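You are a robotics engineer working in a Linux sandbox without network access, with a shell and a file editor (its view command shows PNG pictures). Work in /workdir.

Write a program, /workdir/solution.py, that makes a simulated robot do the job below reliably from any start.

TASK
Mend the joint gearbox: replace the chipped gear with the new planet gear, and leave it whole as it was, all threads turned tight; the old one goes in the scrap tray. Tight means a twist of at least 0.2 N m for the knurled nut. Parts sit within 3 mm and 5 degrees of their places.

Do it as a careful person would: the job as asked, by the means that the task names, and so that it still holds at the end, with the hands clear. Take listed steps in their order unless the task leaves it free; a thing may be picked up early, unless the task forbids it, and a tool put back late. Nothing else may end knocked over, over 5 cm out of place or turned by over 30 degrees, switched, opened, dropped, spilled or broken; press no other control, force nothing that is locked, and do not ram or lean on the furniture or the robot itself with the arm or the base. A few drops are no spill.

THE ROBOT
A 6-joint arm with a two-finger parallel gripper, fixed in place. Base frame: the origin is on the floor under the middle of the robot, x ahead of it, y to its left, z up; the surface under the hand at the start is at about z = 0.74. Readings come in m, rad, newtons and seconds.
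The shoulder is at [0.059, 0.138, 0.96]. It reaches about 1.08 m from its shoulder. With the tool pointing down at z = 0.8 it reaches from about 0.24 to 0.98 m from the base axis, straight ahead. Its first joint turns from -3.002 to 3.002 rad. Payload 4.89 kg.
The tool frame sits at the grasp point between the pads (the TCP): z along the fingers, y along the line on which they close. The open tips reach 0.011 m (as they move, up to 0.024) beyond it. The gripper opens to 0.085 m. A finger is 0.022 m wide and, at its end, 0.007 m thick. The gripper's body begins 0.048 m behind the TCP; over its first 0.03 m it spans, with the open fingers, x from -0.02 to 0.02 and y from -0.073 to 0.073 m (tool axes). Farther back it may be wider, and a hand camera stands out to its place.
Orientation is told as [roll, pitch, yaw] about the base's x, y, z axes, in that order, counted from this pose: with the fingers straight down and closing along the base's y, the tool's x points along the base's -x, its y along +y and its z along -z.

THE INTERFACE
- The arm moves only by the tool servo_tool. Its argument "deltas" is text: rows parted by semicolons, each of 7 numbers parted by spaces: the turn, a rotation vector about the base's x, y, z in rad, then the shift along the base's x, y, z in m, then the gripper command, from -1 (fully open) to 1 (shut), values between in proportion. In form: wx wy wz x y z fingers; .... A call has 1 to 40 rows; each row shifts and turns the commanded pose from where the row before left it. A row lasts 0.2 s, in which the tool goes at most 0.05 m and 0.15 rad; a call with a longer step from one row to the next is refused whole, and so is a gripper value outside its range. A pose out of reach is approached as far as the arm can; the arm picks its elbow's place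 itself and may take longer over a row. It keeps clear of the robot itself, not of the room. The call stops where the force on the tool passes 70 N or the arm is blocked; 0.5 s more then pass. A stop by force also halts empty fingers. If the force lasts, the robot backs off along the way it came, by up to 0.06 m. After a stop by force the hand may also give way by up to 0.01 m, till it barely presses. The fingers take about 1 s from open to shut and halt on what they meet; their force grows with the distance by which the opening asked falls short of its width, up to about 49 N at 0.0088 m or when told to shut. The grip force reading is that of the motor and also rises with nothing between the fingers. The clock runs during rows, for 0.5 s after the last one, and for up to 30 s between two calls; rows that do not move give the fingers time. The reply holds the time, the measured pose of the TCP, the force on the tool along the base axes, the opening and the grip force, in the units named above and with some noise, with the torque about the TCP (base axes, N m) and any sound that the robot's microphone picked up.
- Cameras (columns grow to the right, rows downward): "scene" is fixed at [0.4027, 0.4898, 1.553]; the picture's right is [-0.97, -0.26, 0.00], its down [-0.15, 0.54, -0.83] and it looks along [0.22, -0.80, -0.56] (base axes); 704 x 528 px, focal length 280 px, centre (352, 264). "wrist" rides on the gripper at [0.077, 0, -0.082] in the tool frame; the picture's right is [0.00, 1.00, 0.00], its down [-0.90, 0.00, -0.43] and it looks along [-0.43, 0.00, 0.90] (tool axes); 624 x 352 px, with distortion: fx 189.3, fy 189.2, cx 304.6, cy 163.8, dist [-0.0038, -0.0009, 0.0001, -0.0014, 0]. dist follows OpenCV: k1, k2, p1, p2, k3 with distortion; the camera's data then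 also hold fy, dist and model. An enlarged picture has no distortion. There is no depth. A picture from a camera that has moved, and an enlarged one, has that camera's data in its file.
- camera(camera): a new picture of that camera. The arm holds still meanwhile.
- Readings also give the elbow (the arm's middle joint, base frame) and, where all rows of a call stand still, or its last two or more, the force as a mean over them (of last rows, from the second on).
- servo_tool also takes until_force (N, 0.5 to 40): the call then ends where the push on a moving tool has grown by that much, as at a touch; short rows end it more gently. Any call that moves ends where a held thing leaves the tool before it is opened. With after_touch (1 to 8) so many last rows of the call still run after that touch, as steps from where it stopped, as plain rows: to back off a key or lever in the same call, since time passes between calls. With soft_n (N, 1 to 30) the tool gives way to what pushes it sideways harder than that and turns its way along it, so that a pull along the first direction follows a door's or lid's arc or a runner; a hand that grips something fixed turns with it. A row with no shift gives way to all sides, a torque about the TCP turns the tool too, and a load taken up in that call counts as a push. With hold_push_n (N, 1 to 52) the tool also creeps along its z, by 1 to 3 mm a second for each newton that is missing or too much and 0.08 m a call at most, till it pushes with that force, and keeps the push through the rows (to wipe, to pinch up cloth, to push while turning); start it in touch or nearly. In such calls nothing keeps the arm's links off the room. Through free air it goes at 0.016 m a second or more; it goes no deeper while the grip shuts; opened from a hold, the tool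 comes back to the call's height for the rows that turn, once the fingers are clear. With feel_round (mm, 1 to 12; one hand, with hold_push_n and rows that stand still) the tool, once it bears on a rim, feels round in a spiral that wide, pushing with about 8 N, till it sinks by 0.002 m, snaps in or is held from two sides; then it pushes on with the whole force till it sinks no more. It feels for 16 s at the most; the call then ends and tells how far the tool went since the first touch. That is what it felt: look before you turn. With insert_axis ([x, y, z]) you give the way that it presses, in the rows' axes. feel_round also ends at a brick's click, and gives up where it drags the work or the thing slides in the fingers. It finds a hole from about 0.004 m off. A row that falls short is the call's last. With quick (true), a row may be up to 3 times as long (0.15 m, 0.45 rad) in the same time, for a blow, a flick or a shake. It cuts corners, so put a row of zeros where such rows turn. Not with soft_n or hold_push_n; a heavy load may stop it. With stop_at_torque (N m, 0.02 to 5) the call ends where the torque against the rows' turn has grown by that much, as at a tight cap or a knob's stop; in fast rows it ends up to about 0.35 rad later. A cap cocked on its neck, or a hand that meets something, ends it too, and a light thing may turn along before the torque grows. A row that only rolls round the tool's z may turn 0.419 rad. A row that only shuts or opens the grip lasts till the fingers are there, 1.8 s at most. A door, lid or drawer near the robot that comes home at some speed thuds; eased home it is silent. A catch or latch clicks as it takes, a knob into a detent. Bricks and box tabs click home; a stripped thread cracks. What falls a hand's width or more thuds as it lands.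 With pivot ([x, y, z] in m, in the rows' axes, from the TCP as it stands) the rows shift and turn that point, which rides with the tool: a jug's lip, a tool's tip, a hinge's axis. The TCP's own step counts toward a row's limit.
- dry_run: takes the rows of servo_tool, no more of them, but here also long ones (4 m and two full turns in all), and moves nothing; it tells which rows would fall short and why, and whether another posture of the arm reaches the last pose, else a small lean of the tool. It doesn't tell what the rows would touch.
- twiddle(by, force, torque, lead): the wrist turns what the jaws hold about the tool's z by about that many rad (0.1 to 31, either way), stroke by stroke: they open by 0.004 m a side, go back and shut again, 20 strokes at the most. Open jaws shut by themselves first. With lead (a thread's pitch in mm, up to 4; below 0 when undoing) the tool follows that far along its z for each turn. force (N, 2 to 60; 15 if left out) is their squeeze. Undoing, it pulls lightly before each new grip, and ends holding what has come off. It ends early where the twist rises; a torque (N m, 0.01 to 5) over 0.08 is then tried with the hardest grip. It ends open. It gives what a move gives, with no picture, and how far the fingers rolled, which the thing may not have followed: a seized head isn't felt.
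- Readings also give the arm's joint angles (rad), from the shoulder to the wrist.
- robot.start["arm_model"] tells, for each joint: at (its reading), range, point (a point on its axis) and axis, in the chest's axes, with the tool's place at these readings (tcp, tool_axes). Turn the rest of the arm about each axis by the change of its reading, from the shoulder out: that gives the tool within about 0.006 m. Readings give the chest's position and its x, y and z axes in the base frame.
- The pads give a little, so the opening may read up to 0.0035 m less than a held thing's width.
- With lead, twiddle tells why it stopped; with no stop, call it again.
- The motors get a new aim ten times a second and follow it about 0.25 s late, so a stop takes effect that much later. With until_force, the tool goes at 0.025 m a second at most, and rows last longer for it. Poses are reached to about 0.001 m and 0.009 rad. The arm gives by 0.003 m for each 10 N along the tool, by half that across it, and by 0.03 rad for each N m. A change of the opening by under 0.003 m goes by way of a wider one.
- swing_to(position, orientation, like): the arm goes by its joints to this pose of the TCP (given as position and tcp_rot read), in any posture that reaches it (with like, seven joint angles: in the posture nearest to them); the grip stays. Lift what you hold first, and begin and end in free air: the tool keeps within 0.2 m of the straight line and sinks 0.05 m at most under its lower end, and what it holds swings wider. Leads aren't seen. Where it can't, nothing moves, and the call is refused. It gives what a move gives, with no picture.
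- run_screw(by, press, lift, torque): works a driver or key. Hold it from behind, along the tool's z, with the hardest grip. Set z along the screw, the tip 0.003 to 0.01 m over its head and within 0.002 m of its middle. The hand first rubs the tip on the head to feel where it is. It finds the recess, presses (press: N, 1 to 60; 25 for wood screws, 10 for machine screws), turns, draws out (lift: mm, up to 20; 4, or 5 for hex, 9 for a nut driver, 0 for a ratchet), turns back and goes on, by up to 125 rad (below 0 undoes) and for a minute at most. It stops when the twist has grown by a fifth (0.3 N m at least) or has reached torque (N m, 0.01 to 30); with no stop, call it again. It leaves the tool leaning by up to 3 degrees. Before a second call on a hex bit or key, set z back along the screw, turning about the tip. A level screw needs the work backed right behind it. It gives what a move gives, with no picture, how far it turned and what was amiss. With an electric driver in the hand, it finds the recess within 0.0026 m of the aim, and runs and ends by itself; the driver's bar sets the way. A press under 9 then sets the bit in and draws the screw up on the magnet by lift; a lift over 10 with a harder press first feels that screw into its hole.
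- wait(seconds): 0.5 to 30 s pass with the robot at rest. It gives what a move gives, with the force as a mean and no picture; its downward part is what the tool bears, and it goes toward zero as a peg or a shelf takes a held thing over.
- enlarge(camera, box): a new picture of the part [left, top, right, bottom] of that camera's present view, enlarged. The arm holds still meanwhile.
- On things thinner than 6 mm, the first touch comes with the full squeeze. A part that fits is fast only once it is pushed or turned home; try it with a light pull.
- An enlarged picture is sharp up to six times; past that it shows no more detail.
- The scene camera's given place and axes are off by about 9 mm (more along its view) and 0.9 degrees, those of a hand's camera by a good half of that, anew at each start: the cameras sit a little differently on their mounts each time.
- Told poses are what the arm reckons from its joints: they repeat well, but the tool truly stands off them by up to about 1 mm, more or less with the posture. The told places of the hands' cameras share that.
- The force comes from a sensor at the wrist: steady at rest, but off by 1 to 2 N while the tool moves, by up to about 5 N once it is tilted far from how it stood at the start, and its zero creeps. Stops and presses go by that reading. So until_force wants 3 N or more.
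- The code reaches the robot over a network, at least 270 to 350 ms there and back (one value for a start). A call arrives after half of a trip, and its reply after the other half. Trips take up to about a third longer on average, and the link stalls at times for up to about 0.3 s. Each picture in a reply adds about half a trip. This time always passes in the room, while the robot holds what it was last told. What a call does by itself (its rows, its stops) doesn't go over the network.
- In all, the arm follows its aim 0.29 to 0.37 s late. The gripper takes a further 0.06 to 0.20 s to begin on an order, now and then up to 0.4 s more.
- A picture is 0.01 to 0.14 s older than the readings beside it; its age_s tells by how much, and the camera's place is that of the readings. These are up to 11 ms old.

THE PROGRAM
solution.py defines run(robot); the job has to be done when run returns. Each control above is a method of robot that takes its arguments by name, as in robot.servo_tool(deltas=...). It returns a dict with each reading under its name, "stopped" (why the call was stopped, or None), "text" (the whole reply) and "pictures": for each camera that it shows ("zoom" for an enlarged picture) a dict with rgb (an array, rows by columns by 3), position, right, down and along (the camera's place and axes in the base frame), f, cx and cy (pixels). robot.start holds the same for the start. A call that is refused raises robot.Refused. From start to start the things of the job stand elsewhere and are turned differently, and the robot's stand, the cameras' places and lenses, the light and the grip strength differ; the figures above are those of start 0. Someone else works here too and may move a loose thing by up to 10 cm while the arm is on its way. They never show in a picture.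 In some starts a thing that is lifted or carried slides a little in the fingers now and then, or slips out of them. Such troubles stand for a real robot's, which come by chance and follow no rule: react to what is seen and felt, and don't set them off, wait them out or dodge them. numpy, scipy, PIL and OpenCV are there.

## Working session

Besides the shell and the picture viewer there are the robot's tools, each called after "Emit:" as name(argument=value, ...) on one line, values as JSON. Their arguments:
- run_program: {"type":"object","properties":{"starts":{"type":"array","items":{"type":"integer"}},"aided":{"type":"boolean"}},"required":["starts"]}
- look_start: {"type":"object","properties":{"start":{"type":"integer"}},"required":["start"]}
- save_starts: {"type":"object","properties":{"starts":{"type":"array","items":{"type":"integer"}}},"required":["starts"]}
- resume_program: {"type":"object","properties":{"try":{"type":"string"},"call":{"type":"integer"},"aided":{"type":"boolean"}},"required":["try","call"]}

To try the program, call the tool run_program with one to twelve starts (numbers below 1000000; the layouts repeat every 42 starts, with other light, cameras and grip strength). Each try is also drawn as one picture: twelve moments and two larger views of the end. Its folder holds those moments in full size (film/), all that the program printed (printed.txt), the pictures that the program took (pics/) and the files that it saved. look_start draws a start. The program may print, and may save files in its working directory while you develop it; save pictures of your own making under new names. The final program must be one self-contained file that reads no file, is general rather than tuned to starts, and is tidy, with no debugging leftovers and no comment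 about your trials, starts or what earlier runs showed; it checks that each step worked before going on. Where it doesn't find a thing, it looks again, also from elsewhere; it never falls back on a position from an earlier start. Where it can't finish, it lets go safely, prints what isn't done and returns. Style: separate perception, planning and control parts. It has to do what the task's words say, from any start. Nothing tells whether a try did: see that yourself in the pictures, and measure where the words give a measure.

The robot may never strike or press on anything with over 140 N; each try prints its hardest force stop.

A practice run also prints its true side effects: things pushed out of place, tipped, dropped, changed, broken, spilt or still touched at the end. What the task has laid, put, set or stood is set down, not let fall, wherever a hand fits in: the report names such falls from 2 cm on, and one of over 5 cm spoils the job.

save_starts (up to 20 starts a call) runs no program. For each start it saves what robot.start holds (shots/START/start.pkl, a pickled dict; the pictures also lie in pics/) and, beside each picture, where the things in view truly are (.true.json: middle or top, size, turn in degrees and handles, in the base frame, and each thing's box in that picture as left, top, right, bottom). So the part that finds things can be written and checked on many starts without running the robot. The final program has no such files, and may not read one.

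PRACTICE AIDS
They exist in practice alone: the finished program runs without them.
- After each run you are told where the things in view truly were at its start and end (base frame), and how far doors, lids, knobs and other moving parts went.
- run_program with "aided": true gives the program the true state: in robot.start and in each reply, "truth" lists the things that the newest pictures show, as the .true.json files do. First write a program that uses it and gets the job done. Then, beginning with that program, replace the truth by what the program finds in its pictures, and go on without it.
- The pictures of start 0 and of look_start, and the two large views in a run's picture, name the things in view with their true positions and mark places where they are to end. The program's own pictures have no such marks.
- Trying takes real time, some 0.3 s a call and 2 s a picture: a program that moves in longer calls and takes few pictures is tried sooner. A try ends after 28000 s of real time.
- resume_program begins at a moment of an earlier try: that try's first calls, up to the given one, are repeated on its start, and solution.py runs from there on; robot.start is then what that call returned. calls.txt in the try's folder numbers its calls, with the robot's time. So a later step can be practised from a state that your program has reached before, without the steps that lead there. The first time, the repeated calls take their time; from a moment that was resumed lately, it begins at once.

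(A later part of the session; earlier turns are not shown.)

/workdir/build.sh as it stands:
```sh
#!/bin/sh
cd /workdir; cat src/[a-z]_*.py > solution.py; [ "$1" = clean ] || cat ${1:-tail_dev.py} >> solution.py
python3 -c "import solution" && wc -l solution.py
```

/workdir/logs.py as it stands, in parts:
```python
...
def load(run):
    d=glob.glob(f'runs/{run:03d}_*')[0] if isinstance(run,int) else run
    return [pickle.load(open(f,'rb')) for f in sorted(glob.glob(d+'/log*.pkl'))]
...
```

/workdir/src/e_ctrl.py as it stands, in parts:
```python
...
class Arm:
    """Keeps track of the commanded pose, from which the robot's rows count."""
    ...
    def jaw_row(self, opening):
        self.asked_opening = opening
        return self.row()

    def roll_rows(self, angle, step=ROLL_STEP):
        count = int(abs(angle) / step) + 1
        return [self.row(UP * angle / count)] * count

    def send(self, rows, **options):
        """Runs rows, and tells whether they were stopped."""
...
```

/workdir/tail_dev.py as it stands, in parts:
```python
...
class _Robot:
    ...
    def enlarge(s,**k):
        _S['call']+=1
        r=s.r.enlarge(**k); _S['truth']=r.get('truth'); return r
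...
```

Emit:
run_program(starts=[1,12], aided=true)

```text
start 1: the program ran to its end; ended at 847 s after 355 calls; force stops 0; side effects: none; picture: runs/009_start1/film.png
truly, at the start (base frame, m): sun gear middle [0.74, 0.177, 0.809], turned -90.0 degrees; planet gear middle [0.638, 0.136, 0.751], turned 12.0 degrees; planet gear middle [0.758, 0.146, 0.809], turned -75.0 degrees; planet gear middle [0.758, 0.209, 0.809], turned -75.0 degrees; ring gear middle [0.74, 0.178, 0.831], turned -90.0 degrees; bearing cover middle [0.757, 0.177, 0.843], turned -90.0 degrees; knurled nut middle [0.819, 0.177, 0.848], turned -90.0 degrees; knurled nut middle [0.7, 0.246, 0.848], turned -90.0 degrees; knurled nut middle [0.7, 0.109, 0.848], turned -90.0 degrees; chipped gear middle [0.704, 0.176, 0.809], turned -75.0 degrees; scrap top [0.763, -0.007, 0.744], turned -113.0 degrees
truly, at the end (base frame, m): sun gear middle [0.74, 0.177, 0.809], turned -90.0 degrees; planet gear middle [0.704, 0.178, 0.809], turned -15.0 degrees; planet gear middle [0.758, 0.146, 0.809], turned -75.0 degrees; planet gear middle [0.758, 0.209, 0.809], turned -75.0 degrees; ring gear middle [0.74, 0.178, 0.831], turned -90.0 degrees; bearing cover middle [0.758, 0.178, 0.843], turned -90.0 degrees; knurled nut middle [0.819, 0.177, 0.848], turned -156.0 degrees; knurled nut middle [0.7, 0.246, 0.848], turned -160.0 degrees; knurled nut middle [0.7, 0.109, 0.848], turned -148.0 degrees; chipped gear middle [0.763, -0.007, 0.755], turned -75.0 degrees; scrap top [0.763, -0.007, 0.744], turned -113.0 degrees; scrap tray middle [0.763, -0.007, 0.755], turned -113.0 degrees; leaflet middle [0.964, 0.182, 0.873], turned -87.0 degrees
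.4/0 
#336 t785 stroke<screw_down<fit_nut [700.1 109.1 871.2] [   0.    -0.2 -165. ] F [ 1.7 -2.9  0.3] Tz 0.02 o25.2/17 
#337 t790 wind_back<screw_down<fit_nut [700.  109.6 871.1] [  0.   -0.1 160.8] F [-0.7  0.9 -0.2] Tz 0.01 o34.4/0 
#338 t794 stroke<screw_down<fit_nut [700.  108.9 870.4] [   0.1   -0.1 -166. ] F [ 1.7 -1.4  0. ] Tz 0.02 o25.6/16 
#339 t799 wind_back<screw_down<fit_nut [699.8 109.4 869.9] [ -0.1  -0.2 161.3] F [-0.4  0.1 -0.1] Tz -0.01 o34.8/0 
#340 t803 stroke<screw_down<fit_nut [699.8 108.8 868.9] [   0.1   -0.1 -165.7] F [ 0.  -3.1  0.3] Tz 0.01 o25.6/16 
#341 t808 wind_back<screw_down<fit_nut [700.1 109.2 869.2] [ -0.1  -0.2 161.3] F [-0.4  0.3 -0.5] Tz -0.01 o34.8/0 
#342 t812 stroke<screw_down<fit_nut [700.  108.9 868.6] [   0.1   -0.2 -165.4] F [ 2.7 -2.2  0.5] Tz 0.02 o26.0/16 
#343 t817 wind_back<screw_down<fit_nut [699.9 109.7 868.6] [ -0.1  -0.2 161.3] F [-0.6  0.2  0.2] Tz -0.01 o34.8/0 
#344 t821 stroke<screw_down<fit_nut [699.8 108.8 868. ] [   0.1   -0.3 -165.5] F [-0.8 -3.5  0.6] Tz 0.03 o26.0/20 
#345 t826 wind_back<screw_down<fit_nut [700.1 109.8 867.5] [  0.1  -0.2 161.3] F [ 0.  -0.1  0. ] Tz -0.01 o34.8/0 
#346 t830 stroke<screw_down<fit_nut [700.2 110.  866.3] [ -0.1  -0.3 -63.6] F [-0.1  0.4  0. ] Tz -0.21 o25.2/15 stopped in row 13: the torque grew by the amount asked; the commanded pose is now the measured one
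#347 t832 open_to<screw_down<fit_nut [700.1 109.9 866.3] [ -0.1  -0.3 -62.7] F [-0.8  0.3 -0.2] Tz 0.0 o34.4/0 
#348 t833 screw_down<fit_nut<<module> [700.1 109.9 866.3] [ 0.1 -0.3 23.1] F [0.1 0.3 1. ] Tz 0.0 o34.4/0 
#349 t839 stroke<screw_down<fit_nut [700.2 109.2 866.3] [-0.3 -0.5 14.2] F [-0.1  0.1  0.3] Tz -0.25 o25.2/44 stopped in row 11: the torque grew by the amount asked; the commanded pose is now the measured one
#350 t840 open_to<screw_down<fit_nut [700.2 109.2 866.3] [-0.3 -0.5 14.9] F [-0.9  0.4  0.1] Tz -0.02 o38.0/0 
#351 t841 rise<travel<examine [700.2 109.  891.5] [-0.3 -0.5 14.9] F [-0.9  0.1 -1. ] Tz -0.04 o38.0/0 
#352 t843 travel<examine<screw_down [700.  109.1 902.4] [-0.3 -0.5  0.4] F [-0.9  0.5 -0.1] Tz -0.03 o38.0/0 
   L52 fit_standing knurled nut [699.8 109.1 840.3] y3.0 t[0. 0.] S0.91 d [-0.1 -0.   0.2] TRUE [700. 109.] z0.84 y-148.0 t0
The gearbox is mended.
#354 t845 open_to<withdraw<<module> [700.1 109.1 902.4] [-0.3 -0.5  0.5] F [-0.9  0.5 -0.1] Tz -0.02 o50.0/0 
#355 t847 travel<withdraw<<module> [ 599.5  177.9 1039.5] [-0.3 -0.2  0.4] F [ 0.6  0.8 -0.1] Tz -0.01 o50.0/0

start 12: the program ran to its end; ended at 854 s after 354 calls; force stops 0; side effects: none; picture: runs/009_start12/film.png
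truly, at the start (base frame, m): sun gear middle [0.69, 0.227, 0.809], turned -90.0 degrees; planet gear middle [0.58, 0.224, 0.751], turned -156.0 degrees; planet gear middle [0.708, 0.196, 0.809], turned -75.0 degrees; planet gear middle [0.708, 0.259, 0.809], turned -75.0 degrees; ring gear middle [0.69, 0.228, 0.831], turned -90.0 degrees; bearing cover middle [0.707, 0.227, 0.843], turned -90.0 degrees; knurled nut middle [0.769, 0.227, 0.848], turned -90.0 degrees; knurled nut middle [0.65, 0.296, 0.848], turned -90.0 degrees; knurled nut middle [0.65, 0.159, 0.848], turned -90.0 degrees; chipped gear middle [0.654, 0.226, 0.809], turned -75.0 degrees; scrap top [0.612, 0.08, 0.744], turned -175.0 degrees; scrap tray middle [0.612, 0.08, 0.755], turned -175.0 degrees
truly, at the end (base frame, m): sun gear middle [0.69, 0.227, 0.809], turned -90.0 degrees; planet gear middle [0.654, 0.227, 0.809], turned -166.0 degrees; planet gear middle [0.708, 0.196, 0.809], turned -75.0 degrees; planet gear middle [0.708, 0.259, 0.809], turned -75.0 degrees; ring gear middle [0.69, 0.227, 0.831], turned -90.0 degrees; bearing cover middle [0.707, 0.227, 0.843], turned -90.0 degrees; knurled nut middle [0.769, 0.228, 0.848], turned -163.0 degrees; knurled nut middle [0.651, 0.296, 0.848], turned -168.0 degrees; knurled nut middle [0.651, 0.159, 0.848], turned -153.0 degrees; chipped gear middle [0.613, 0.078, 0.755], turned -65.0 degrees; scrap top [0.612, 0.08, 0.744], turned -175.0 degrees; scrap tray middle [0.612, 0.08, 0.755], turned -175.0 degrees
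.0 o34.7/0 
#335 t781 stroke<screw_down<fit_nut [650.6 159.1 871.3] [  -0.1    0.  -161. ] F [ 0.1 -0.9  0. ] Tz -0.01 o25.6/16 
#336 t787 wind_back<screw_down<fit_nut [651.  159.2 871.1] [ -0.1   0.  165.8] F [-0.1 -0.9 -0.3] Tz 0.02 o34.7/0 
#337 t792 stroke<screw_down<fit_nut [651.  159.1 870.1] [  -0.2   -0.1 -160.7] F [ 0.5 -0.8 -2.4] Tz 0.02 o25.2/16 
#338 t797 wind_back<screw_down<fit_nut [651.  160.  870.8] [  0.1  -0.2 165.8] F [ 0.  -0.6  0.1] Tz -0.01 o34.4/0 
#339 t802 stroke<screw_down<fit_nut [650.6 159.2 869.8] [   0.1    0.  -160.7] F [ 0.1 -0.9  0.1] Tz 0.02 o25.2/16 
#340 t808 wind_back<screw_down<fit_nut [650.8 159.4 869.3] [  0.1  -0.1 165.4] F [ 0.2 -0.5 -0.1] Tz 0.0 o34.4/0 
#341 t813 stroke<screw_down<fit_nut [650.8 159.2 868.1] [  -0.2    0.  -161.1] F [ 0.1 -0.8  0.4] Tz -0.01 o25.6/15 
#342 t818 wind_back<screw_down<fit_nut [651.  159.5 868.5] [  0.1  -0.2 165.7] F [ 0.3 -0.7  0.2] Tz 0.0 o34.4/0 
#343 t823 stroke<screw_down<fit_nut [650.7 159.  867.6] [  -0.2   -0.2 -160.8] F [-0.1 -0.9  0.4] Tz -0.01 o25.6/19 
#344 t829 wind_back<screw_down<fit_nut [651.  159.4 867.8] [  0.1  -0.3 165.6] F [ 0.2 -0.6  0.2] Tz 0.0 o34.7/0 
#345 t832 stroke<screw_down<fit_nut [650.6 159.3 867.1] [  0.    0.  -52.5] F [ 0.8 -0.4  0. ] Tz -0.08 o25.2/18 stopped in row 12: the torque grew by the amount asked; the commanded pose is now the measured one
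#346 t834 open_to<screw_down<fit_nut [650.6 159.3 867.1] [  0.    0.  -52.4] F [ 0.  -0.4 -0.1] Tz -0.01 o34.4/0 
#347 t836 screw_down<fit_nut<<module> [650.6 159.4 867.1] [ 0.1  0.  23.1] F [ 0.4 -0.5 -0.1] Tz 0.0 o34.4/0 
#348 t846 stroke<screw_down<fit_nut [650.7 159.2 866.9] [ 0.   0.1 -3. ] F [0.  0.4 0. ] Tz -0.28 o25.9/42 stopped in row 27: the torque grew by the amount asked; the commanded pose is now the measured one
#349 t847 open_to<screw_down<fit_nut [650.7 159.2 866.9] [ 0.   0.1 -2.8] F [-0.2 -0.3 -0.1] Tz -0.01 o37.6/0 
#350 t848 rise<travel<examine [650.1 159.1 891. ] [ 0.   0.  -2.8] F [ 0.1 -0.7 -0.5] Tz -0.01 o37.6/0 
#351 t850 travel<examine<screw_down [651.1 159.7 901.7] [0.  0.1 0.3] F [-0.2 -0.9 -0.7] Tz -0.01 o37.6/0 
   L54 fit_standing knurled nut [651.  159.1 840.4] y-2.7 t[0. 0.] S0.91 d [ 0.  -0.1 -0. ] TRUE [651. 159.] z0.84 y-153.0 t0
The gearbox is mended.
#353 t852 open_to<withdraw<<module> [651.2 159.7 901.9] [0.  0.1 0.3] F [-0.1 -1.  -0.5] Tz -0.01 o49.7/0 
#354 t854 travel<withdraw<<module> [ 549.9  227.3 1040.7] [-0.1  0.   0.3] F [-0.1 -0.7 -0.4] Tz -0.01 o49.7/0
```

```bash
ls /workdir/runs
```

```text
002_start1
003_start18
004_start18
005_start18
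006_start18
007_start18
008_start18
009_start1
009_start12
```

```bash
cd /workdir && grep -v -E "wind_back|stroke<unscrew|^#[0-9]+ t[0-9]+ (rise<)?travel" runs/009_start1/printed.txt | grep -v -E "stroke<screw_down.*/[12][0-9] $" | cut -c1-215 | head -230
```

```text
#1 t3 find_gearbox<take_stock<<module> [ 683.8  143.4 1049.5] [-0.1  0.   0. ] F [-0.1 -1.   0.7] Tz -0.01 o85.2/0 
   L2 fit_standing ring gear [740.3 175.3 801.1] y-0.2 t[0. 0.] S0.56 d [-4.3  1.9  3.1] TRUE [740. 178.] z0.798 y-90.0 t0
#4 t6 take_stock<<module><_run_code [740.4 175.4 973.5] [-0.1  0.2  0. ] F [-0.2  0.  -0.1] Tz 0.01 o85.2/0 
#6 t8 take_stock<<module><_run_code [800.9 175.2 913.9] [-0.1  0.1  0. ] F [-0.1 -0.4  0.2] Tz -0.02 o85.2/0 
#8 t12 take_stock<<module><_run_code [744.4 203.  917.9] [ 0.3 17.2 80.4] F [-0.6  1.4  1.5] Tz 0.03 o85.2/0 
#10 t15 take_stock<<module><_run_code [739.9 175.2 904.4] [ -0.2   0.  114.6] F [ 0.1  0.  -0.2] Tz -0.02 o85.2/0 
#12 t19 take_stock<<module><_run_code [795.3 136.4 933.4] [-0.1  0.1 28.6] F [-0.9  0.1 -0.3] Tz 0.0 o85.2/0 
#14 t24 take_stock<<module><_run_code [740.  174.5 902.8] [  -0.1   -0.2 -114.6] F [ 0.2 -0.6 -0.2] Tz 0.02 o85.2/0 
#16 t27 take_stock<<module><_run_code [744.5 148.5 918. ] [  0.4  17.2 -80.2] F [ 0.8 -1.5 -1.1] Tz 0.02 o85.2/0 
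#18 t31 take_stock<<module><_run_code [740.4 175.2 903.7] [0.1 0.  0.1] F [-0.1 -0.7 -0.3] Tz 0.0 o85.2/0 
   L3 fit_standing ring hub [742.5 176.6 797.3] y0.0 t[0. 0.] S0.75 d [ 2.2  1.4 -0.7] 
   L4 fit_standing ring hub [742.5 177.2 798.4] y0.0 t[0. 0.] S0.91 d [2.2 2.  0.4] 
   L5 fit_standing ring hub [740.8 180.  797.3] y0.0 t[0. 0.] S0.92 d [ 0.4  4.8 -0.7] 
   L6 fit_standing ring hub [739.  180.7 797. ] y0.0 t[0. 0.] S0.73 d [-1.4  5.5 -1. ] 
   L7 fit_standing ring hub [742.9 178.3 797.6] y0.0 t[0. 0.] S0.72 d [ 2.6  3.1 -0.4] 
   L8 fit_standing ring hub [737.9 174.9 797. ] y0.0 t[0. 0.] S0.72 d [-2.5 -0.3 -1. ] 
   L9 fit_standing ring hub [739.2 175.1 797.6] y0.0 t[0. 0.] S0.94 d [-1.1 -0.1 -0.4] 
   L10 fit_standing ring hub [742.9 177.  797.2] y0.0 t[0. 0.] S0.73 d [ 2.5  1.7 -0.8] 
CAL (array([-0.5, -2.5, -2. , -1.2,  7.7, -2.5]), array([739.7, 177.6, 798.3]))
   L11 fit_standing bearing cover [739.4 177.7 832.7] y0.0 t[0. 0.] S0.67 d [-0.2  0.   0.4] TRUE [757. 177.] z0.832 y-90.0 t0
   L12 fit_standing planet gear [638.  137.3 740.3] y17.8 t[0. 0.] S0.82 d [ 1.4 -0.2  0. ] TRUE [638. 136.] z0.74 y12.0 t0
   L12 fit_standing scrap tray [772.3  -9.3 740.3] y66.6 t[0. 0.] S0.60 d [ 7.4 -0.3 -0. ] TRUE [763.  -7.] z0.74 y-113.0 t0
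   L13 fit_standing planet gear [637.  138.1 740.3] y0.2 t[0. 0.] S0.75 d [0.7 0.  0. ] TRUE [638. 136.] z0.74 y12.0 t0
   L13 fit_standing scrap tray [772.4  -9.4 740.3] y64.8 t[0. 0.] S0.62 d [ 7.5 -0.1 -0. ] TRUE [763.  -7.] z0.74 y-113.0 t0
#25 t39 open_to<examine<locate [ 600.1  177.4 1070.2] [ 0.1  0.  -0.1] F [-0.2 -0.7 -0.7] Tz -0.02 o37.2/0 
   L14 fit_standing knurled nut [818.4 177.9 840. ] y-0.1 t[0. 0.] S0.94 d [-0.3  0.3 -0.3] TRUE [819. 177.] z0.84 y-90.0 t0
#29 t46 feel_to<reach_round<take_off_nut [819.3 178.  866.7] [ 0.1  0.  -0.1] F [ 0.  -0.2  1. ] Tz 0.0 o37.2/0 
#45 t111 take_hold<take_hold<unscrew [819.1 177.8 872.5] [ -0.1   0.1 166.9] F [ 0.1 -0.7  3. ] Tz -0.02 o25.6/42 
#46 t112 feel_to<unscrew<take_off_nut [818.9 177.9 880. ] [ -0.1   0.1 166.6] F [ 0.4 -0.6 -0.3] Tz -0.03 o25.6/42 
#47 t114 rise<unscrew<take_off_nut [818.9 177.9 892.4] [ -0.1   0.2 166.6] F [-0.2 -0.3 -0.1] Tz -0.02 o25.6/42 
#48 t117 unscrew<take_off_nut<<module> [819.2 177.8 891.7] [-0.3  0.2 -0.1] F [-0.2 -0.1 -0.2] Tz -0.01 o25.6/42 
#51 t123 feel_to<set_down<bring [743.1 365.9 766.6] [-0.2 -0.2  0. ] F [-0.3 -0.8  0.5] Tz -0.01 o25.6/42 stopped in row 8: the force on the tool changed by as much as was asked; the commanded pose now lies on the r
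#52 t124 open_to<let_go<set_down [743.1 365.9 766.5] [-0.2 -0.2  0. ] F [ 0.  -0.7  0.3] Tz 0.01 o38.0/0 
   L15 fit_standing planet gear [636.7 137.6 740.3] y-17.9 t[0. 0.] S0.71 d [ 1.2 -0.4  0. ] TRUE [638. 136.] z0.74 y12.0 t0
   L15 fit_standing scrap tray [765.5  -7.4 740.3] y64.7 t[0. 0.] S0.48 d [ 1.1  1.2 -0. ] TRUE [763.  -7.] z0.74 y-113.0 t0
   L16 fit_standing knurled nut [700.  245.9 840.1] y0.4 t[0. 0.] S0.93 d [-0.2 -0.1 -0.2] TRUE [700. 246.] z0.84 y-90.0 t0
#59 t136 feel_to<reach_round<take_off_nut [701.1 245.9 866.4] [0.2 0.1 0. ] F [ 0.7 -0.2  0.8] Tz 0.0 o38.0/0 
#75 t201 take_hold<take_hold<unscrew [700.6 246.  873.2] [  0.1   0.1 173.5] F [ 0.  -0.3  3. ] Tz -0.01 o25.2/42 
#76 t203 feel_to<unscrew<take_off_nut [700.6 246.4 880.6] [  0.1   0.1 173.2] F [-0.4  0.1 -0.7] Tz -0.02 o25.2/42 
#77 t204 rise<unscrew<take_off_nut [700.4 246.4 892.3] [  0.1   0.1 173.2] F [ 0.1 -0.6 -0.1] Tz -0.01 o25.2/42 
#78 t207 unscrew<take_off_nut<<module> [700.4 246.3 892.3] [-0.2  0.1  0.1] F [-0.6  0.3 -0.5] Tz -0.02 o25.2/42 
#81 t213 feel_to<set_down<bring [655.9 325.4 767.1] [-0.2  0.1 -0.3] F [-0.3  0.1  1.2] Tz 0.0 o25.2/42 stopped in row 8: the force on the tool changed by as much as was asked; the commanded pose now lies on the ro
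#82 t214 open_to<let_go<set_down [655.8 325.4 767. ] [-0.2  0.1 -0.3] F [-0.3  0.1  0.9] Tz -0.01 o38.0/0 
   L17 fit_standing planet gear [637.2 137.7 740.3] y-35.6 t[0. 0.] S0.67 d [ 0.6 -0.1  0. ] TRUE [638. 136.] z0.74 y12.0 t0
   L17 fit_standing scrap tray [766.9  -8.  740.3] y65.2 t[0. 0.] S0.49 d [ 0.9  0.7 -0. ] TRUE [763.  -7.] z0.74 y-113.0 t0
   L18 fit_standing knurled nut [699.9 109.1 840.1] y0.2 t[0. 0.] S0.93 d [-0.3 -0.1 -0.1] TRUE [700. 109.] z0.84 y-90.0 t0
#89 t226 feel_to<reach_round<take_off_nut [699.4 109.1 867.2] [ 0.1 -0.2  0.2] F [ 0.2 -0.6  0.8] Tz 0.0 o38.0/0 
#105 t291 take_hold<take_hold<unscrew [700.6 109.3 873.1] [  0.1   0.  161.3] F [-0.6  0.1  3.1] Tz 0.0 o26.0/42 
#106 t292 feel_to<unscrew<take_off_nut [700.1 109.2 880.2] [  0.1   0.  160.9] F [-0.9  0.  -0.3] Tz -0.01 o26.0/42 
#107 t294 rise<unscrew<take_off_nut [700.  109.3 892.1] [  0.1   0.  160.9] F [-0.5 -0.4  0.3] Tz -0.03 o26.0/42 
#108 t296 unscrew<take_off_nut<<module> [700.  109.2 891.8] [-0.1  0.   0.1] F [0.1 1.3 0.3] Tz -0.03 o26.0/42 
#111 t302 feel_to<set_down<bring [615.1  41.3 767.2] [-0.1  0.   0.1] F [0.4 0.  1. ] Tz 0.01 o26.0/42 stopped in row 8: the force on the tool changed by as much as was asked; the commanded pose now lies on the ro
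#112 t304 open_to<let_go<set_down [615.1  41.3 767.2] [-0.1  0.   0.1] F [0.1 0.1 0.2] Tz 0.01 o37.6/0 
   L19 fit_standing planet gear [637.4 137.6 740.3] y-53.1 t[0. 0.] S0.75 d [ 0.9 -0.3  0. ] TRUE [638. 136.] z0.74 y12.0 t0
   L19 fit_standing scrap tray [767.4  -7.6 740.3] y67.9 t[0. 0.] S0.50 d [ 1.1  1.1 -0. ] TRUE [763.  -7.] z0.74 y-113.0 t0
#116 t310 open_to<examine<locate [ 600.   177.7 1070.1] [-0.1  0.  -0.3] F [ 0.4 -0.9  0.9] Tz -0.02 o60.4/0 
   L20 fit_standing bearing cover [739.4 177.6 832.7] y0.1 t[0. 0.] S0.78 d [-0.3 -0.1  0.4] TRUE [757. 178.] z0.832 y-90.0 t0
#120 t317 feel_to<reach_round<bring [739.6 178.1 864.8] [-0.1  0.1 -0.3] F [ 0.1 -0.1  0.7] Tz 0.0 o60.4/0 
#121 t319 take_hold<take_hold<bring [739.6 178.1 865.1] [-0.1  0.1  0. ] F [-0.1 -0.1  0.8] Tz -0.01 o48.0/43 
#122 t322 rise<bring<take_off [739.9 177.3 894.7] [-0.1  0.   0. ] F [ 0.  -0.5 -1.9] Tz -0.01 o48.0/43 
#126 t329 feel_to<set_down<bring [528.4 249.2 773. ] [0.1 0.  0. ] F [-0.4  0.2  0.6] Tz 0.0 o48.0/43 stopped in row 8: the force on the tool changed by as much as was asked; the commanded pose now lies on the ro
#127 t331 open_to<let_go<set_down [528.3 249.2 772.9] [0. 0. 0.] F [-0.4  0.3  0.7] Tz -0.02 o60.4/0 
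   L21 fit_standing planet gear [637.3 137.4 740.3] y-41.5 t[0. 0.] S0.71 d [1.  0.1 0. ] TRUE [638. 136.] z0.74 y12.0 t0
   L21 fit_standing scrap tray [771.4  -8.3 740.3] y68.0 t[0. 0.] S0.53 d [ 7.5  0.3 -0. ] TRUE [763.  -7.] z0.74 y-113.0 t0
#131 t337 open_to<examine<locate [ 599.6  177.2 1069.9] [0.1 0.  0. ] F [ 0.4 -0.2  0.4] Tz -0.02 o40.4/0 
   L22 fit_standing ring gear [738.2 177.6 799.7] y0.1 t[0. 0.] S0.95 d [-1.4  0.   1.4] TRUE [740. 178.] z0.798 y-90.0 t0
#135 t345 feel_to<reach_round<bring [738.3 177.2 863.1] [0.1 0.  0. ] F [ 0.4  0.4 -0.7] Tz 0.0 o40.4/0 
#136 t346 take_hold<take_hold<bring [738.3 177.2 863.3] [0. 0. 0.] F [-0.5 -0.4  0.7] Tz 0.02 o28.0/44 
#137 t349 rise<bring<take_off [738.1 177.3 893.5] [0. 0. 0.] F [ 0.  -0.3 -1.6] Tz -0.02 o28.0/44 
#141 t356 feel_to<set_down<bring [499.7  65.5 805.3] [0.1 0.  0. ] F [-0.9 -0.2  2. ] Tz 0.05 o28.0/44 stopped in row 7: the force on the tool changed by as much as was asked; the commanded pose now lies on the ro
#142 t358 open_to<let_go<set_down [499.6  65.5 805.3] [0.1 0.  0. ] F [-0.5  0.6  0.4] Tz -0.01 o40.0/0 
#143 t360 open_to<read_planets<scrap_old_gear [499.6  65.5 805.3] [0.1 0.  0. ] F [-0.5  0.7 -0.1] Tz -0.02 o85.2/0 
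   L23 fit_standing planet gear [703.8 177.6 798.3] y-0.7 t[0. 0.] S0.24 d [ 0.1  0.  -0. ] TRUE [758. 209.] z0.798 y-75.0 t0
   L23 fit_standing chipped gear [703.9 177.7 798.2] y-14.9 t[0. 0.] S0.80 d [ 0.2  0.  -0.1] TRUE [704. 176.] z0.798 y-75.0 t0
   L23 fit_standing planet gear [758.1 146.4 798.2] y15.0 t[0. 0.] S0.94 d [ 0.4 -0.  -0.1] TRUE [758. 146.] z0.798 y-75.0 t0
   L23 fit_standing chipped gear [757.9 146.5 798.3] y0.3 t[0. 0.] S0.34 d [ 0.2  0.  -0. ] TRUE [704. 176.] z0.798 y-75.0 t0
   L23 fit_standing planet gear [758.  209.1 798.2] y-15.0 t[0. 0.] S0.92 d [ 0.4  0.3 -0.1] TRUE [758. 209.] z0.798 y-75.0 t0
   L23 fit_standing chipped gear [757.8 208.9 798.3] y-0.5 t[0. 0.] S0.33 d [ 0.2  0.1 -0. ] TRUE [704. 176.] z0.798 y-75.0 t0
#147 t367 open_to<examine<locate [769.3 178.2 900.2] [0. 0. 0.] F [-0.4 -0.1  0.7] Tz -0.02 o26.8/0 
   L24 fit_standing chipped gear [704.3 177.5 797.9] y-14.9 t[0. 0.] S0.78 d [ 0.4 -0.1 -0.3] TRUE [704. 176.] z0.798 y-75.0 t0
#151 t373 feel_to<reach_round<bring [704.9 177.3 833.9] [0.1 0.  0. ] F [-0.3  0.2  0.6] Tz -0.01 o26.8/0 
#152 t374 take_hold<take_hold<bring [704.8 177.3 834. ] [0.1 0.  0. ] F [-0.3  0.3  0.6] Tz -0.01 o15.2/44 
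#153 t377 rise<bring<scrap_old_gear [704.2 177.6 864.2] [0.1 0.  0. ] F [ 0.   0.2 -0.2] Tz -0.03 o15.2/44 
   L25 fit_standing scrap tray [763.2  -6.1 740.1] y66.6 t[0. 0.] S0.52 d [-8.3  2.2 -0.1] TRUE [763.  -7.] z0.74 y-113.0 t0
#159 t387 feel_to<set_down<put_in_tray [763.7  -5.6 779.9] [0.1 0.  0. ] F [-0.4  0.6  1.7] Tz -0.01 o15.2/43 stopped in row 8: the force on the tool changed by as much as was asked; the commanded pose now lies on t
#160 t388 open_to<let_go<set_down [763.7  -5.7 779.8] [0.1 0.  0. ] F [0.2 0.7 0.3] Tz 0.0 o27.2/0 
   L26 fit_standing scrap tray [763.3  -6.4 740. ] y66.6 t[0. 0.] S0.55 d [ 0.1 -0.3 -0.2] TRUE [763.  -7.] z0.74 y-113.0 t0
#164 t394 open_to<read_planets<fit_new_gear [783.   -6.  880.1] [-0.3  0.1  0. ] F [ 0.1  0.  -0.2] Tz -0.03 o85.2/0 
   L27 fit_standing planet gear [706.  177.3 798.3] y-5.6 t[0. 0.] S0.04 d [ 2.3 -0.3 -0. ] TRUE [758. 146.] z0.798 y-75.0 t0
   L27 fit_standing chipped gear [706.3 177.  798.3] y-12.6 t[0. 0.] S0.05 d [ 2.7 -0.7 -0. ] TRUE [763.  -7.] z0.744 y-75.0 t0
   L27 fit_standing planet gear [758.2 146.3 798.2] y15.1 t[0. 0.] S0.93 d [ 0.5 -0.1 -0.1] TRUE [758. 146.] z0.798 y-75.0 t0
   L27 fit_standing chipped gear [757.9 146.4 798.3] y0.1 t[0. 0.] S0.33 d [ 0.3 -0.1 -0. ] TRUE [763.  -7.] z0.744 y-75.0 t0
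   L27 fit_standing planet gear [758.1 209.  798.2] y15.1 t[0. 0.] S0.92 d [ 0.4  0.2 -0.1] TRUE [758. 209.] z0.798 y-75.0 t0
   L27 fit_standing chipped gear [757.9 209.  798.3] y-0.1 t[0. 0.] S0.35 d [ 0.2  0.2 -0. ] TRUE [763.  -7.] z0.744 y-75.0 t0
#167 t399 open_to<examine<locate [769.5 177.4 899.6] [-0.3  0.1  0. ] F [-0.2 -0.2  0.4] Tz -0.02 o27.2/0 
   L28 fit_standing planet gear [638.1 136.6 739.7] y-47.8 t[0. 0.] S0.98 d [ 0.8 -0.8 -0.6] TRUE [638. 136.] z0.74 y12.0 t0
#172 t407 feel_to<reach_round<bring [638.2 136.8 775.7] [-0.2  0.  22.7] F [-0.1  0.   0.4] Tz 0.0 o27.2/0 
#173 t409 take_hold<take_hold<bring [638.3 136.7 775.8] [ 0.3  0.1 22.7] F [-0.4  0.6  1. ] Tz -0.02 o15.6/44 
#174 t410 rise<bring<fit_new_gear [638.  136.8 787.5] [ 0.3  0.1 22.7] F [0.5 0.2 0.1] Tz -0.03 o15.6/44 
   L29 fit_held planet gear [703.6 178.  834.3] y-76.1 t[ 0.6 -0.1] S1.00 d [-0.7 -0.3  1.2] TRUE [704. 178.] z0.833 y-16.0 t1
#178 t416 put_in_seat<bring<fit_new_gear [704.9 177.  869.4] [ 0.3 -0.7 -3.4] F [ 0.   0.3 -0.3] Tz 0.0 o15.6/44 
#179 t420 feel_to<press_home<put_in_seat [704.7 177.6 833.6] [ 0.3 -0.7 -3.4] F [0.3 0.3 1.3] Tz 0.0 o15.6/44 stopped in row 14: the force on the tool changed by as much as was asked; the commanded pose now lies on 
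#180 t421 open_to<let_go<put_in_seat [704.7 177.6 833.6] [ 0.3 -0.7 -3.5] F [-0.3  0.6  1.2] Tz -0.01 o27.6/0 
   L30 fit_standing planet gear [704.2 177.9 798.1] y-15.4 t[0. 0.] S0.97 d [-0.1  0.3  0.2] TRUE [704. 178.] z0.798 y-15.0 t0
#184 t426 open_to<read_planets<fit_ring [704.6 177.8 868.5] [0.  0.2 0. ] F [-1.   0.3  0.5] Tz -0.03 o84.8/0 
   L31 fit_standing planet gear [704.2 177.5 798.2] y14.6 t[0. 0.] S0.99 d [ 0.6 -0.1 -0.1] TRUE [704. 178.] z0.798 y-15.0 t0
   L31 fit_standing chipped gear [704.  177.4 798.3] y-0.9 t[0. 0.] S0.27 d [ 0.4 -0.2 -0. ] TRUE [763.  -7.] z0.744 y-75.0 t0
   L31 fit_standing planet gear [758.4 146.2 798.2] y15.0 t[0. 0.] S0.94 d [ 0.7 -0.3 -0.1] TRUE [758. 146.] z0.798 y-75.0 t0
   L31 fit_standing chipped gear [758.1 146.3 798.3] y0.2 t[0. 0.] S0.31 d [ 0.4 -0.2 -0. ] TRUE [763.  -7.] z0.744 y-75.0 t0
   L31 fit_standing planet gear [758.3 208.9 798.2] y15.1 t[0. 0.] S0.90 d [ 0.6  0.1 -0.1] TRUE [758. 209.] z0.798 y-75.0 t0
   L31 fit_standing chipped gear [758.1 208.8 798.3] y0.3 t[0. 0.] S0.33 d [ 0.4 -0.  -0. ] TRUE [763.  -7.] z0.744 y-75.0 t0
#187 t430 open_to<examine<locate [769.5 177.7 900.2] [0.  0.2 0. ] F [ 0.2 -0.1 -0.2] Tz -0.02 o39.6/0 
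   L32 fit_standing ring gear [499.8  65.8 741.2] y0.1 t[0. 0.] S0.92 d [0.2 0.1 0.9] TRUE [501.  66.] z0.74 y-90.0 t0
#193 t441 feel_to<reach_round<bring [499.8  65.5 804.3] [0.1 0.  0. ] F [-0.1  0.6  0.5] Tz -0.01 o39.6/0 
#194 t443 take_hold<take_hold<bring [499.7  65.5 804.5] [ 0.1 -0.1  0. ] F [-0.4  0.2  1.7] Tz 0.0 o28.0/44 
#195 t444 rise<bring<fit_ring [499.7  65.5 816.2] [0.1 0.  0. ] F [-0.3  0.5 -2.4] Tz -0.03 o28.0/43 
   L33 fit_held ring gear [738.4 177.5 866.5] y0.1 t[ 0.1 -0. ] S0.87 d [-0.5 -0.6 -0.2] TRUE [740. 178.] z0.866 y-90.0 t0
#199 t450 put_in_seat<bring<fit_ring [738.6 177.4 930.4] [ 0.1 -0.1  0. ] F [ 0.3 -0.5 -1. ] Tz -0.01 o28.0/44 
#200 t456 feel_to<press_home<put_in_seat [738.3 177.9 862.7] [ 0.1 -0.1  0. ] F [-3.2 -1.2  9.2] Tz -0.17 o28.0/44 
#201 t458 open_to<let_go<put_in_seat [738.3 177.9 862.7] [ 0.  -0.1  0. ] F [0.  0.5 0.5] Tz 0.0 o40.0/0 
   L34 fit_standing ring gear [738.5 178.  799.7] y0.1 t[0. 0.] S0.95 d [ 0.2  0.4 -0. ] TRUE [740. 178.] z0.798 y-90.0 t0
#205 t463 open_to<examine<locate [738.5 177.7 899.8] [ 0.  -0.1  0. ] F [-0.3 -0.1  0.1] Tz -0.01 o60.4/0 
   L35 fit_standing bearing cover [528.5 249.5 739.9] y-0.1 t[0. 0.] S0.81 d [ 0.3  0.2 -0.4] TRUE [546. 249.] z0.74 y-90.0 t0
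#210 t471 feel_to<reach_round<bring [528.8 250.2 771.8] [-0.2  0.1  0. ] F [-0.6  0.1  0.9] Tz -0.01 o60.0/0 
#211 t473 take_hold<take_hold<bring [528.7 250.2 772.1] [-0.2  0.1  0. ] F [-0.6  0.5  0. ] Tz 0.02 o48.0/42 
#212 t475 rise<bring<<module> [529.1 249.5 783.9] [-0.2  0.1  0. ] F [-0.2  0.3 -2. ] Tz -0.01 o48.0/43 
   L36 fit_held bearing cover [738.8 177.1 878.4] y-0.1 t[ 0.1 -0. ] S0.82 d [-0.9 -0.   0.8] TRUE [756. 177.] z0.878 y-90.0 t0
#216 t481 put_in_seat<bring<<module> [740.1 177.9 910.2] [-0.2  0.1  0. ] F [-0.6  0.  -1.9] Tz 0.0 o48.0/42 
#217 t485 feel_to<press_home<put_in_seat [740.7 178.  864.2] [-0.2  0.   0. ] F [-0.9  0.3  5.7] Tz -0.04 o48.0/42 
#218 t488 open_to<let_go<put_in_seat [740.7 178.  864.1] [-0.1  0.1  0. ] F [0.3 0.3 0.3] Tz -0.02 o60.4/0 
   L37 fit_standing bearing cover [739.7 178.4 833.4] y0.0 t[0. 0.] S0.79 d [0.3 0.9 0.7] TRUE [758. 178.] z0.832 y-90.0 t0
#222 t492 open_to<examine<locate [739.1 178.1 900.1] [ 0.2 -0.3  0. ] F [-0.1  0.5 -0.2] Tz -0.02 o37.2/0 
   L38 fit_standing knurled nut [742.9 366.1 740.2] y-179.5 t[0. 0.] S1.00 d [-1.   0.2 -0.1] TRUE [743. 366.] z0.74 y-130.0 t0
#227 t501 feel_to<reach_round<bring [742.8 365.5 766.7] [ 0.1 -0.1  0. ] F [-0.3  0.6  0.5] Tz -0.03 o37.2/0 
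#228 t502 take_hold<take_hold<bring [742.8 365.5 767. ] [ 0.1 -0.1  0. ] F [-0.1  0.4  0.3] Tz -0.03 o25.6/44 
#229 t504 rise<bring<fit_nut [742.7 365.6 779.1] [ 0.1 -0.1  0. ] F [-0.4  1.2 -0.1] Tz -0.02 o25.6/44 
   L39 fit_held knurled nut [818.3 178.2 863.8] y-179.3 t[ 0.4 -0. ] S1.00 d [-0.2  0.1 -0. ] TRUE [819. 178.] z0.864 y-130.0 t0
#233 t510 put_in_seat<bring<fit_nut [818.4 178.2 890.6] [ 0.1 -0.1  0. ] F [-0.8  0.6  0. ] Tz -0.01 o25.6/44 
#234 t512 feel_to<press_home<put_in_seat [818.1 177.4 872.7] [ 0.2 -0.1  0.1] F [0.4 0.1 0.7] Tz 0.01 o25.6/44 stopped in row 8: the force on the tool changed by as much as was asked; the commanded pose now lies on 
#235 t514 open_to<let_go<put_in_seat [818.8 178.2 873. ] [ 0.2 -0.2  0.1] F [-0.5 -0.1  0.5] Tz 0.0 o37.2/0 
   L40 fit_standing knurled nut [818.7 177.7 846.1] y0.0 t[0. 0.] S0.97 d [ 0.3 -0.2  0. ] TRUE [819. 178.] z0.846 y-130.0 t0
   L41 fit_standing knurled nut [818.4 177.7 846.4] y7.2 t[0. 0.] S0.73 d [-0.3  0.   0.3] TRUE [819. 178.] z0.846 y-130.0 t0
#242 t523 feel_to<reach_round<fit_nut [818.3 177.5 872.9] [-0.1  0.   0.1] F [0.3 0.3 0.2] Tz -0.01 o37.2/0 
#244 t528 screw_down<fit_nut<<module> [818.4 177.6 873. ] [  0.   -0.1 166.4] F [-0.1  0.7  3. ] Tz -0.01 o26.0/17 
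#257 t591 stroke<screw_down<fit_nut [818.5 177.8 866.5] [  0.1  -0.2 -49.7] F [-0.9  0.2  0.4] Tz -0.06 o25.2/17 stopped in row 12: the torque grew by the amount asked; the commanded pose is now the measured one
#258 t593 open_to<screw_down<fit_nut [819.4 177.  868. ] [  0.   -0.2 -49.1] F [-0.7 -0.1  0.3] Tz 0.01 o34.4/0 
#259 t594 screw_down<fit_nut<<module> [819.4 177.  867.9] [ 0.1 -0.2 23.2] F [-0.4 -0.2  0. ] Tz -0.02 o34.4/0 
#260 t606 stroke<screw_down<fit_nut [819.3 177.4 867.8] [  0.   -0.3 -16.6] F [-0.4  0.9  0.5] Tz 0.23 o25.2/44 
#262 t611 stroke<screw_down<fit_nut [819.  177.5 867.9] [  0.2  -0.5 151. ] F [-2.3  0.9  0.6] Tz -0.03 o25.2/16 stopped in row 4: the torque grew by the amount asked; the commanded pose is now the measured one
#263 t613 open_to<screw_down<fit_nut [818.9 177.5 867.9] [  0.1  -0.5 153.8] F [-0.3  0.5  0.2] Tz -0.01 o34.8/0 
#264 t615 screw_down<fit_nut<<module> [819.  177.4 868.1] [ 0.  -0.5 23. ] F [-0.6  0.3  0. ] Tz -0.02 o34.8/0 
#265 t624 stroke<screw_down<fit_nut [818.9 177.5 867.9] [ 0.  -0.5 -0.4] F [-0.8  0.   0.2] Tz 0.06 o26.0/44 stopped in row 24: the torque grew by the amount asked; the commanded pose is now the measured one
#266 t625 open_to<screw_down<fit_nut [819.  177.5 867.9] [ 0.  -0.5 -0.3] F [-0.1  0.6  0.3] Tz 0.0 o37.6/0 
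   L42 fit_standing knurled nut [818.5 177.5 840.1] y14.4 t[0. 0.] S0.95 d [ 0.1 -0.4  0.1] TRUE [819. 177.] z0.84 y-156.0 t0
   L43 fit_standing knurled nut [655.5 325.5 740.3] y174.5 t[0. 0.] S1.00 d [-1.   0.2  0.1] TRUE [656. 325.] z0.74 y-136.0 t0
#274 t636 feel_to<reach_round<bring [656.3 325.5 767.3] [-0.1  0.   0.1] F [-0.2  0.3  0.5] Tz 0.0 o37.6/0 
#275 t638 take_hold<take_hold<bring [656.3 325.5 767.3] [-0.1  0.   0.1] F [-0.3  0.1  0.4] Tz 0.01 o25.2/44 
#276 t640 rise<bring<fit_nut [656.4 325.6 779.3] [-0.1  0.   0.1] F [-0.5  0.7 -1. ] Tz -0.03 o25.2/44 
   L44 fit_held knurled nut [699.9 246.6 863.8] y174.3 t[ 0.3 -0. ] S0.99 d [ 0.1  0.4 -0. ] TRUE [700. 246.] z0.863 y-136.0 t1
#280 t645 put_in_seat<bring<fit_nut [700.3 245.2 891.1] [ 0.2 -0.4  0.1] F [-1.2  0.7 -0.3] Tz -0.02 o25.2/44 
#281 t648 feel_to<press_home<put_in_seat [700.4 245.7 872.8] [ 0.1 -0.4  0.2] F [-1.1  0.7  0.7] Tz 0.02 o25.2/44 stopped in row 8: the force on the tool changed by as much as was asked; the commanded pose now lies 
#282 t649 open_to<let_go<put_in_seat [700.4 245.7 872.8] [ 0.1 -0.4  0.1] F [-1.   0.3 -0.2] Tz 0.01 o38.0/0 
   L45 fit_standing knurled nut [699.9 246.1 846.3] y-5.4 t[0. 0.] S0.96 d [-0.   0.2  0.2] TRUE [700. 246.] z0.846 y-136.0 t0
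   L46 fit_standing knurled nut [700.  246.1 846.3] y-5.2 t[0. 0.] S0.95 d [ 0. -0.  0.] TRUE [700. 246.] z0.846 y-136.0 t0
#289 t658 feel_to<reach_round<fit_nut [699.8 246.2 873.4] [-0.2 -0.1  0.1] F [-0.2  0.9  0.7] Tz -0.01 o38.0/0 
#291 t663 screw_down<fit_nut<<module> [700.1 245.7 873. ] [  0.3   0.  172.6] F [-0.8  0.   2.7] Tz -0.02 o25.6/16 
#304 t721 stroke<screw_down<fit_nut [700.3 245.8 866.4] [  0.2  -0.2 -41. ] F [-2.8  0.3 -1. ] Tz -0.09 o25.2/16 stopped in row 12: the torque grew by the amount asked; the commanded pose is now the measured one
#305 t723 open_to<screw_down<fit_nut [700.5 245.8 866.9] [  0.2  -0.2 -37.8] F [-1.   0.3 -0.1] Tz -0.01 o34.4/0 
#306 t724 screw_down<fit_nut<<module> [700.4 245.9 866.9] [ 0.3 -0.2 23. ] F [0.2 0.5 0.5] Tz 0.01 o34.4/0 
#307 t732 stroke<screw_down<fit_nut [700.5 245.7 866.7] [ 0.2 -0.4  5.1] F [-1.   1.4  0.4] Tz -0.12 o25.2/44 stopped in row 18: the torque grew by the amount asked; the commanded pose is now the measured one
#308 t734 open_to<screw_down<fit_nut [700.6 245.7 866.6] [ 0.2 -0.4  5.2] F [-0.7  1.  -0.6] Tz -0.01 o38.0/0 
   L47 fit_standing knurled nut [700.  246.1 840.2] y9.8 t[0. 0.] S0.94 d [0.1 0.2 0. ] TRUE [701. 246.] z0.84 y-160.0 t0
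   L48 fit_standing knurled nut [614.8  42.3 740.3] y-172.1 t[0. 0.] S0.99 d [-0.9  1.   0. ] TRUE [615.  42.] z0.74 y-123.0 t0
#316 t745 feel_to<reach_round<bring [614.6  42.4 767.2] [ 0.1 -0.1  0. ] F [-0.8  0.4  0.2] Tz 0.01 o38.0/0 
#317 t747 take_hold<take_hold<bring [614.5  42.4 767.3] [ 0.1 -0.1  0. ] F [-0.8  0.6  0.6] Tz 0.01 o26.0/44 
#318 t749 rise<bring<fit_nut [614.5  42.4 778.9] [ 0.1 -0.1  0. ] F [-0.3  0.8 -0.3] Tz -0.01 o26.0/44 
   L49 fit_held knurled nut [699.3 109.4 864.1] y-172.4 t[ 0.1 -0. ] S1.00 d [-0.3 -0.1 -0.2] TRUE [700. 109.] z0.864 y-123.0 t0
#322 t754 put_in_seat<bring<fit_nut [699.8 108.4 891.1] [ 0.1 -0.1  0. ] F [-0.9  0.1 -0.1] Tz 0.01 o26.0/44 
#323 t756 feel_to<press_home<put_in_seat [700.1 109.1 873.3] [ 0.2 -0.2  0. ] F [-0.5 -0.6  0.7] Tz 0.03 o26.0/44 stopped in row 8: the force on the tool changed by as much as was asked; the commanded pose now lies 
#324 t758 open_to<let_go<put_in_seat [700.1 109.1 873.4] [ 0.2 -0.1  0. ] F [-0.6  0.4  0.4] Tz 0.0 o37.6/0 
   L50 fit_standing knurled nut [699.9 109.5 846.1] y-12.3 t[0. 0.] S0.96 d [-0.   0.3 -0. ] TRUE [700. 109.] z0.846 y-123.0 t0
   L51 fit_standing knurled nut [699.8 109.5 846.2] y-12.6 t[0. 0.] S0.97 d [-0.1  0.   0.1] TRUE [700. 109.] z0.846 y-123.0 t0
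#331 t767 feel_to<reach_round<fit_nut [699.7 109.6 873.1] [-0.2  0.1  0. ] F [-0.7  0.1  0.4] Tz 0.01 o37.6/0 
#333 t772 screw_down<fit_nut<<module> [699.7 109.3 873.1] [  0.1   0.  161.3] F [-1.  -0.4  2.8] Tz 0.02 o25.2/17 
#346 t830 stroke<screw_down<fit_nut [700.2 110.  866.3] [ -0.1  -0.3 -63.6] F [-0.1  0.4  0. ] Tz -0.21 o25.2/15 stopped in row 13: the torque grew by the amount asked; the commanded pose is now the measured one
#347 t832 open_to<screw_down<fit_nut [700.1 109.9 866.3] [ -0.1  -0.3 -62.7] F [-0.8  0.3 -0.2] Tz 0.0 o34.4/0 
#348 t833 screw_down<fit_nut<<module> [700.1 109.9 866.3] [ 0.1 -0.3 23.1] F [0.1 0.3 1. ] Tz 0.0 o34.4/0 
#349 t839 stroke<screw_down<fit_nut [700.2 109.2 866.3] [-0.3 -0.5 14.2] F [-0.1  0.1  0.3] Tz -0.25 o25.2/44 stopped in row 11: the torque grew by the amount asked; the commanded pose is now the measured one
#350 t840 open_to<screw_down<fit_nut [700.2 109.2 866.3] [-0.3 -0.5 14.9] F [-0.9  0.4  0.1] Tz -0.02 o38.0/0 
   L52 fit_standing knurled nut [699.8 109.1 840.3] y3.0 t[0. 0.] S0.91 d [-0.1 -0.   0.2] TRUE [700. 109.] z0.84 y-148.0 t0
The gearbox is mended.
#354 t845 open_to<withdraw<<module> [700.1 109.1 902.4] [-0.3 -0.5  0.5] F [-0.9  0.5 -0.1] Tz -0.02 o50.0/0 
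```

View /workdir/runs/009_start1/film.png

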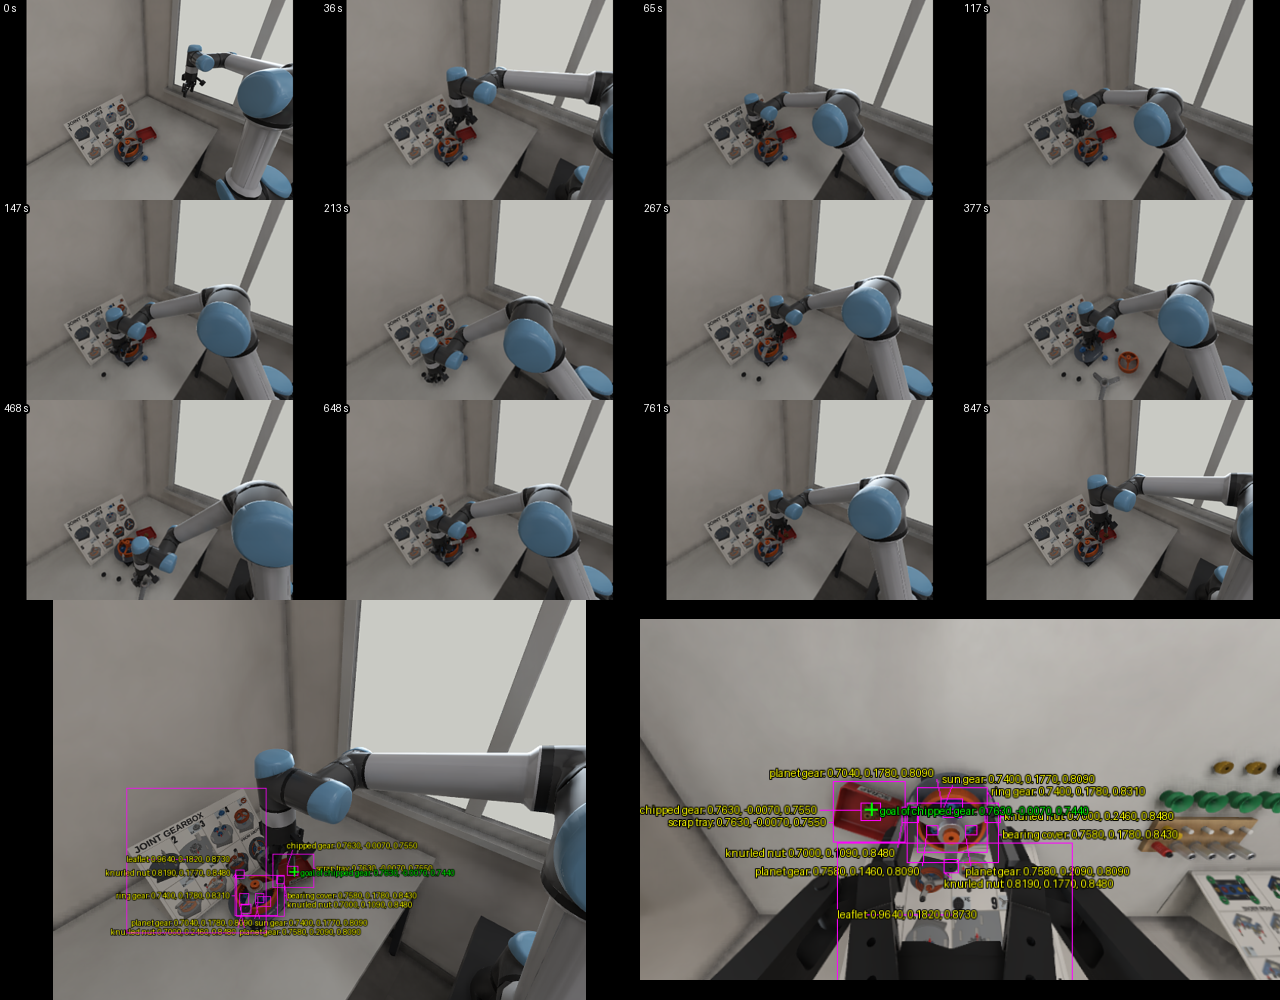

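```bash
cd /workdir && cat > tail_x.py <<'EOF'

def run(robot):
    class R:
        start=dict(robot.start)
    arm=Arm(robot); arm.asked_opening=0.0345
    tot=0
    for rnd in range(4):
        arm.send([arm.jaw_row(0.0345)]+arm.roll_rows(arm.wrist-arm.reading['joint angles'][0]+0.6))
        arm.send([arm.jaw_row(0.0)])
        print('grip',arm.reading['torque'],arm.reading['grasp_force'])
        for i in range(14):
            arm.send(arm.roll_rows(-0.09,0.031))
            r=arm.reading; tot+=0.09
            print('%.2f'%tot,r['torque'][2],r['opening'],[l for l in r['text'].split('\n') if 'heard' in l],end=' ')
            if i%4==1:
                t=robot.enlarge(camera='wrist',box=[250,150,350,250]).get('truth')
                print([(x['yaw'],x['foot_top_z'][0]) for x in t if x['name']=='knurled nut' and x['centre'][0]>0.8 and x['centre'][2]>0.8],end='')
            print()
    arm.send([arm.jaw_row(0.0345)])
EOF
./build.sh tail_x.py; sed -n 257,260p runs/009_start1/calls.txt | cut -c1-200
python3 - <<'EOF'
import json,numpy as np
for s in range(20):
    th={}
    for c in('scene','wrist'):
        for t in json.load(open(f'/workdir/shots/{s}/pics/000_{c}.true.json'))['things']: th[t['name']]=t
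    if 'leaflet' in th: print(s,np.round(np.array(th['leaflet']['centre'])-th['ring gear']['centre'],3),th['leaflet']['size'],th['leaflet']['yaw'],th['leaflet'].get('tilt'))
EOF
```

```text
1284 solution.py
257 591.4 s servo_tool
258 592.8 s servo_tool
259 594.5 s servo_tool
260 606.5 s servo_tool
```

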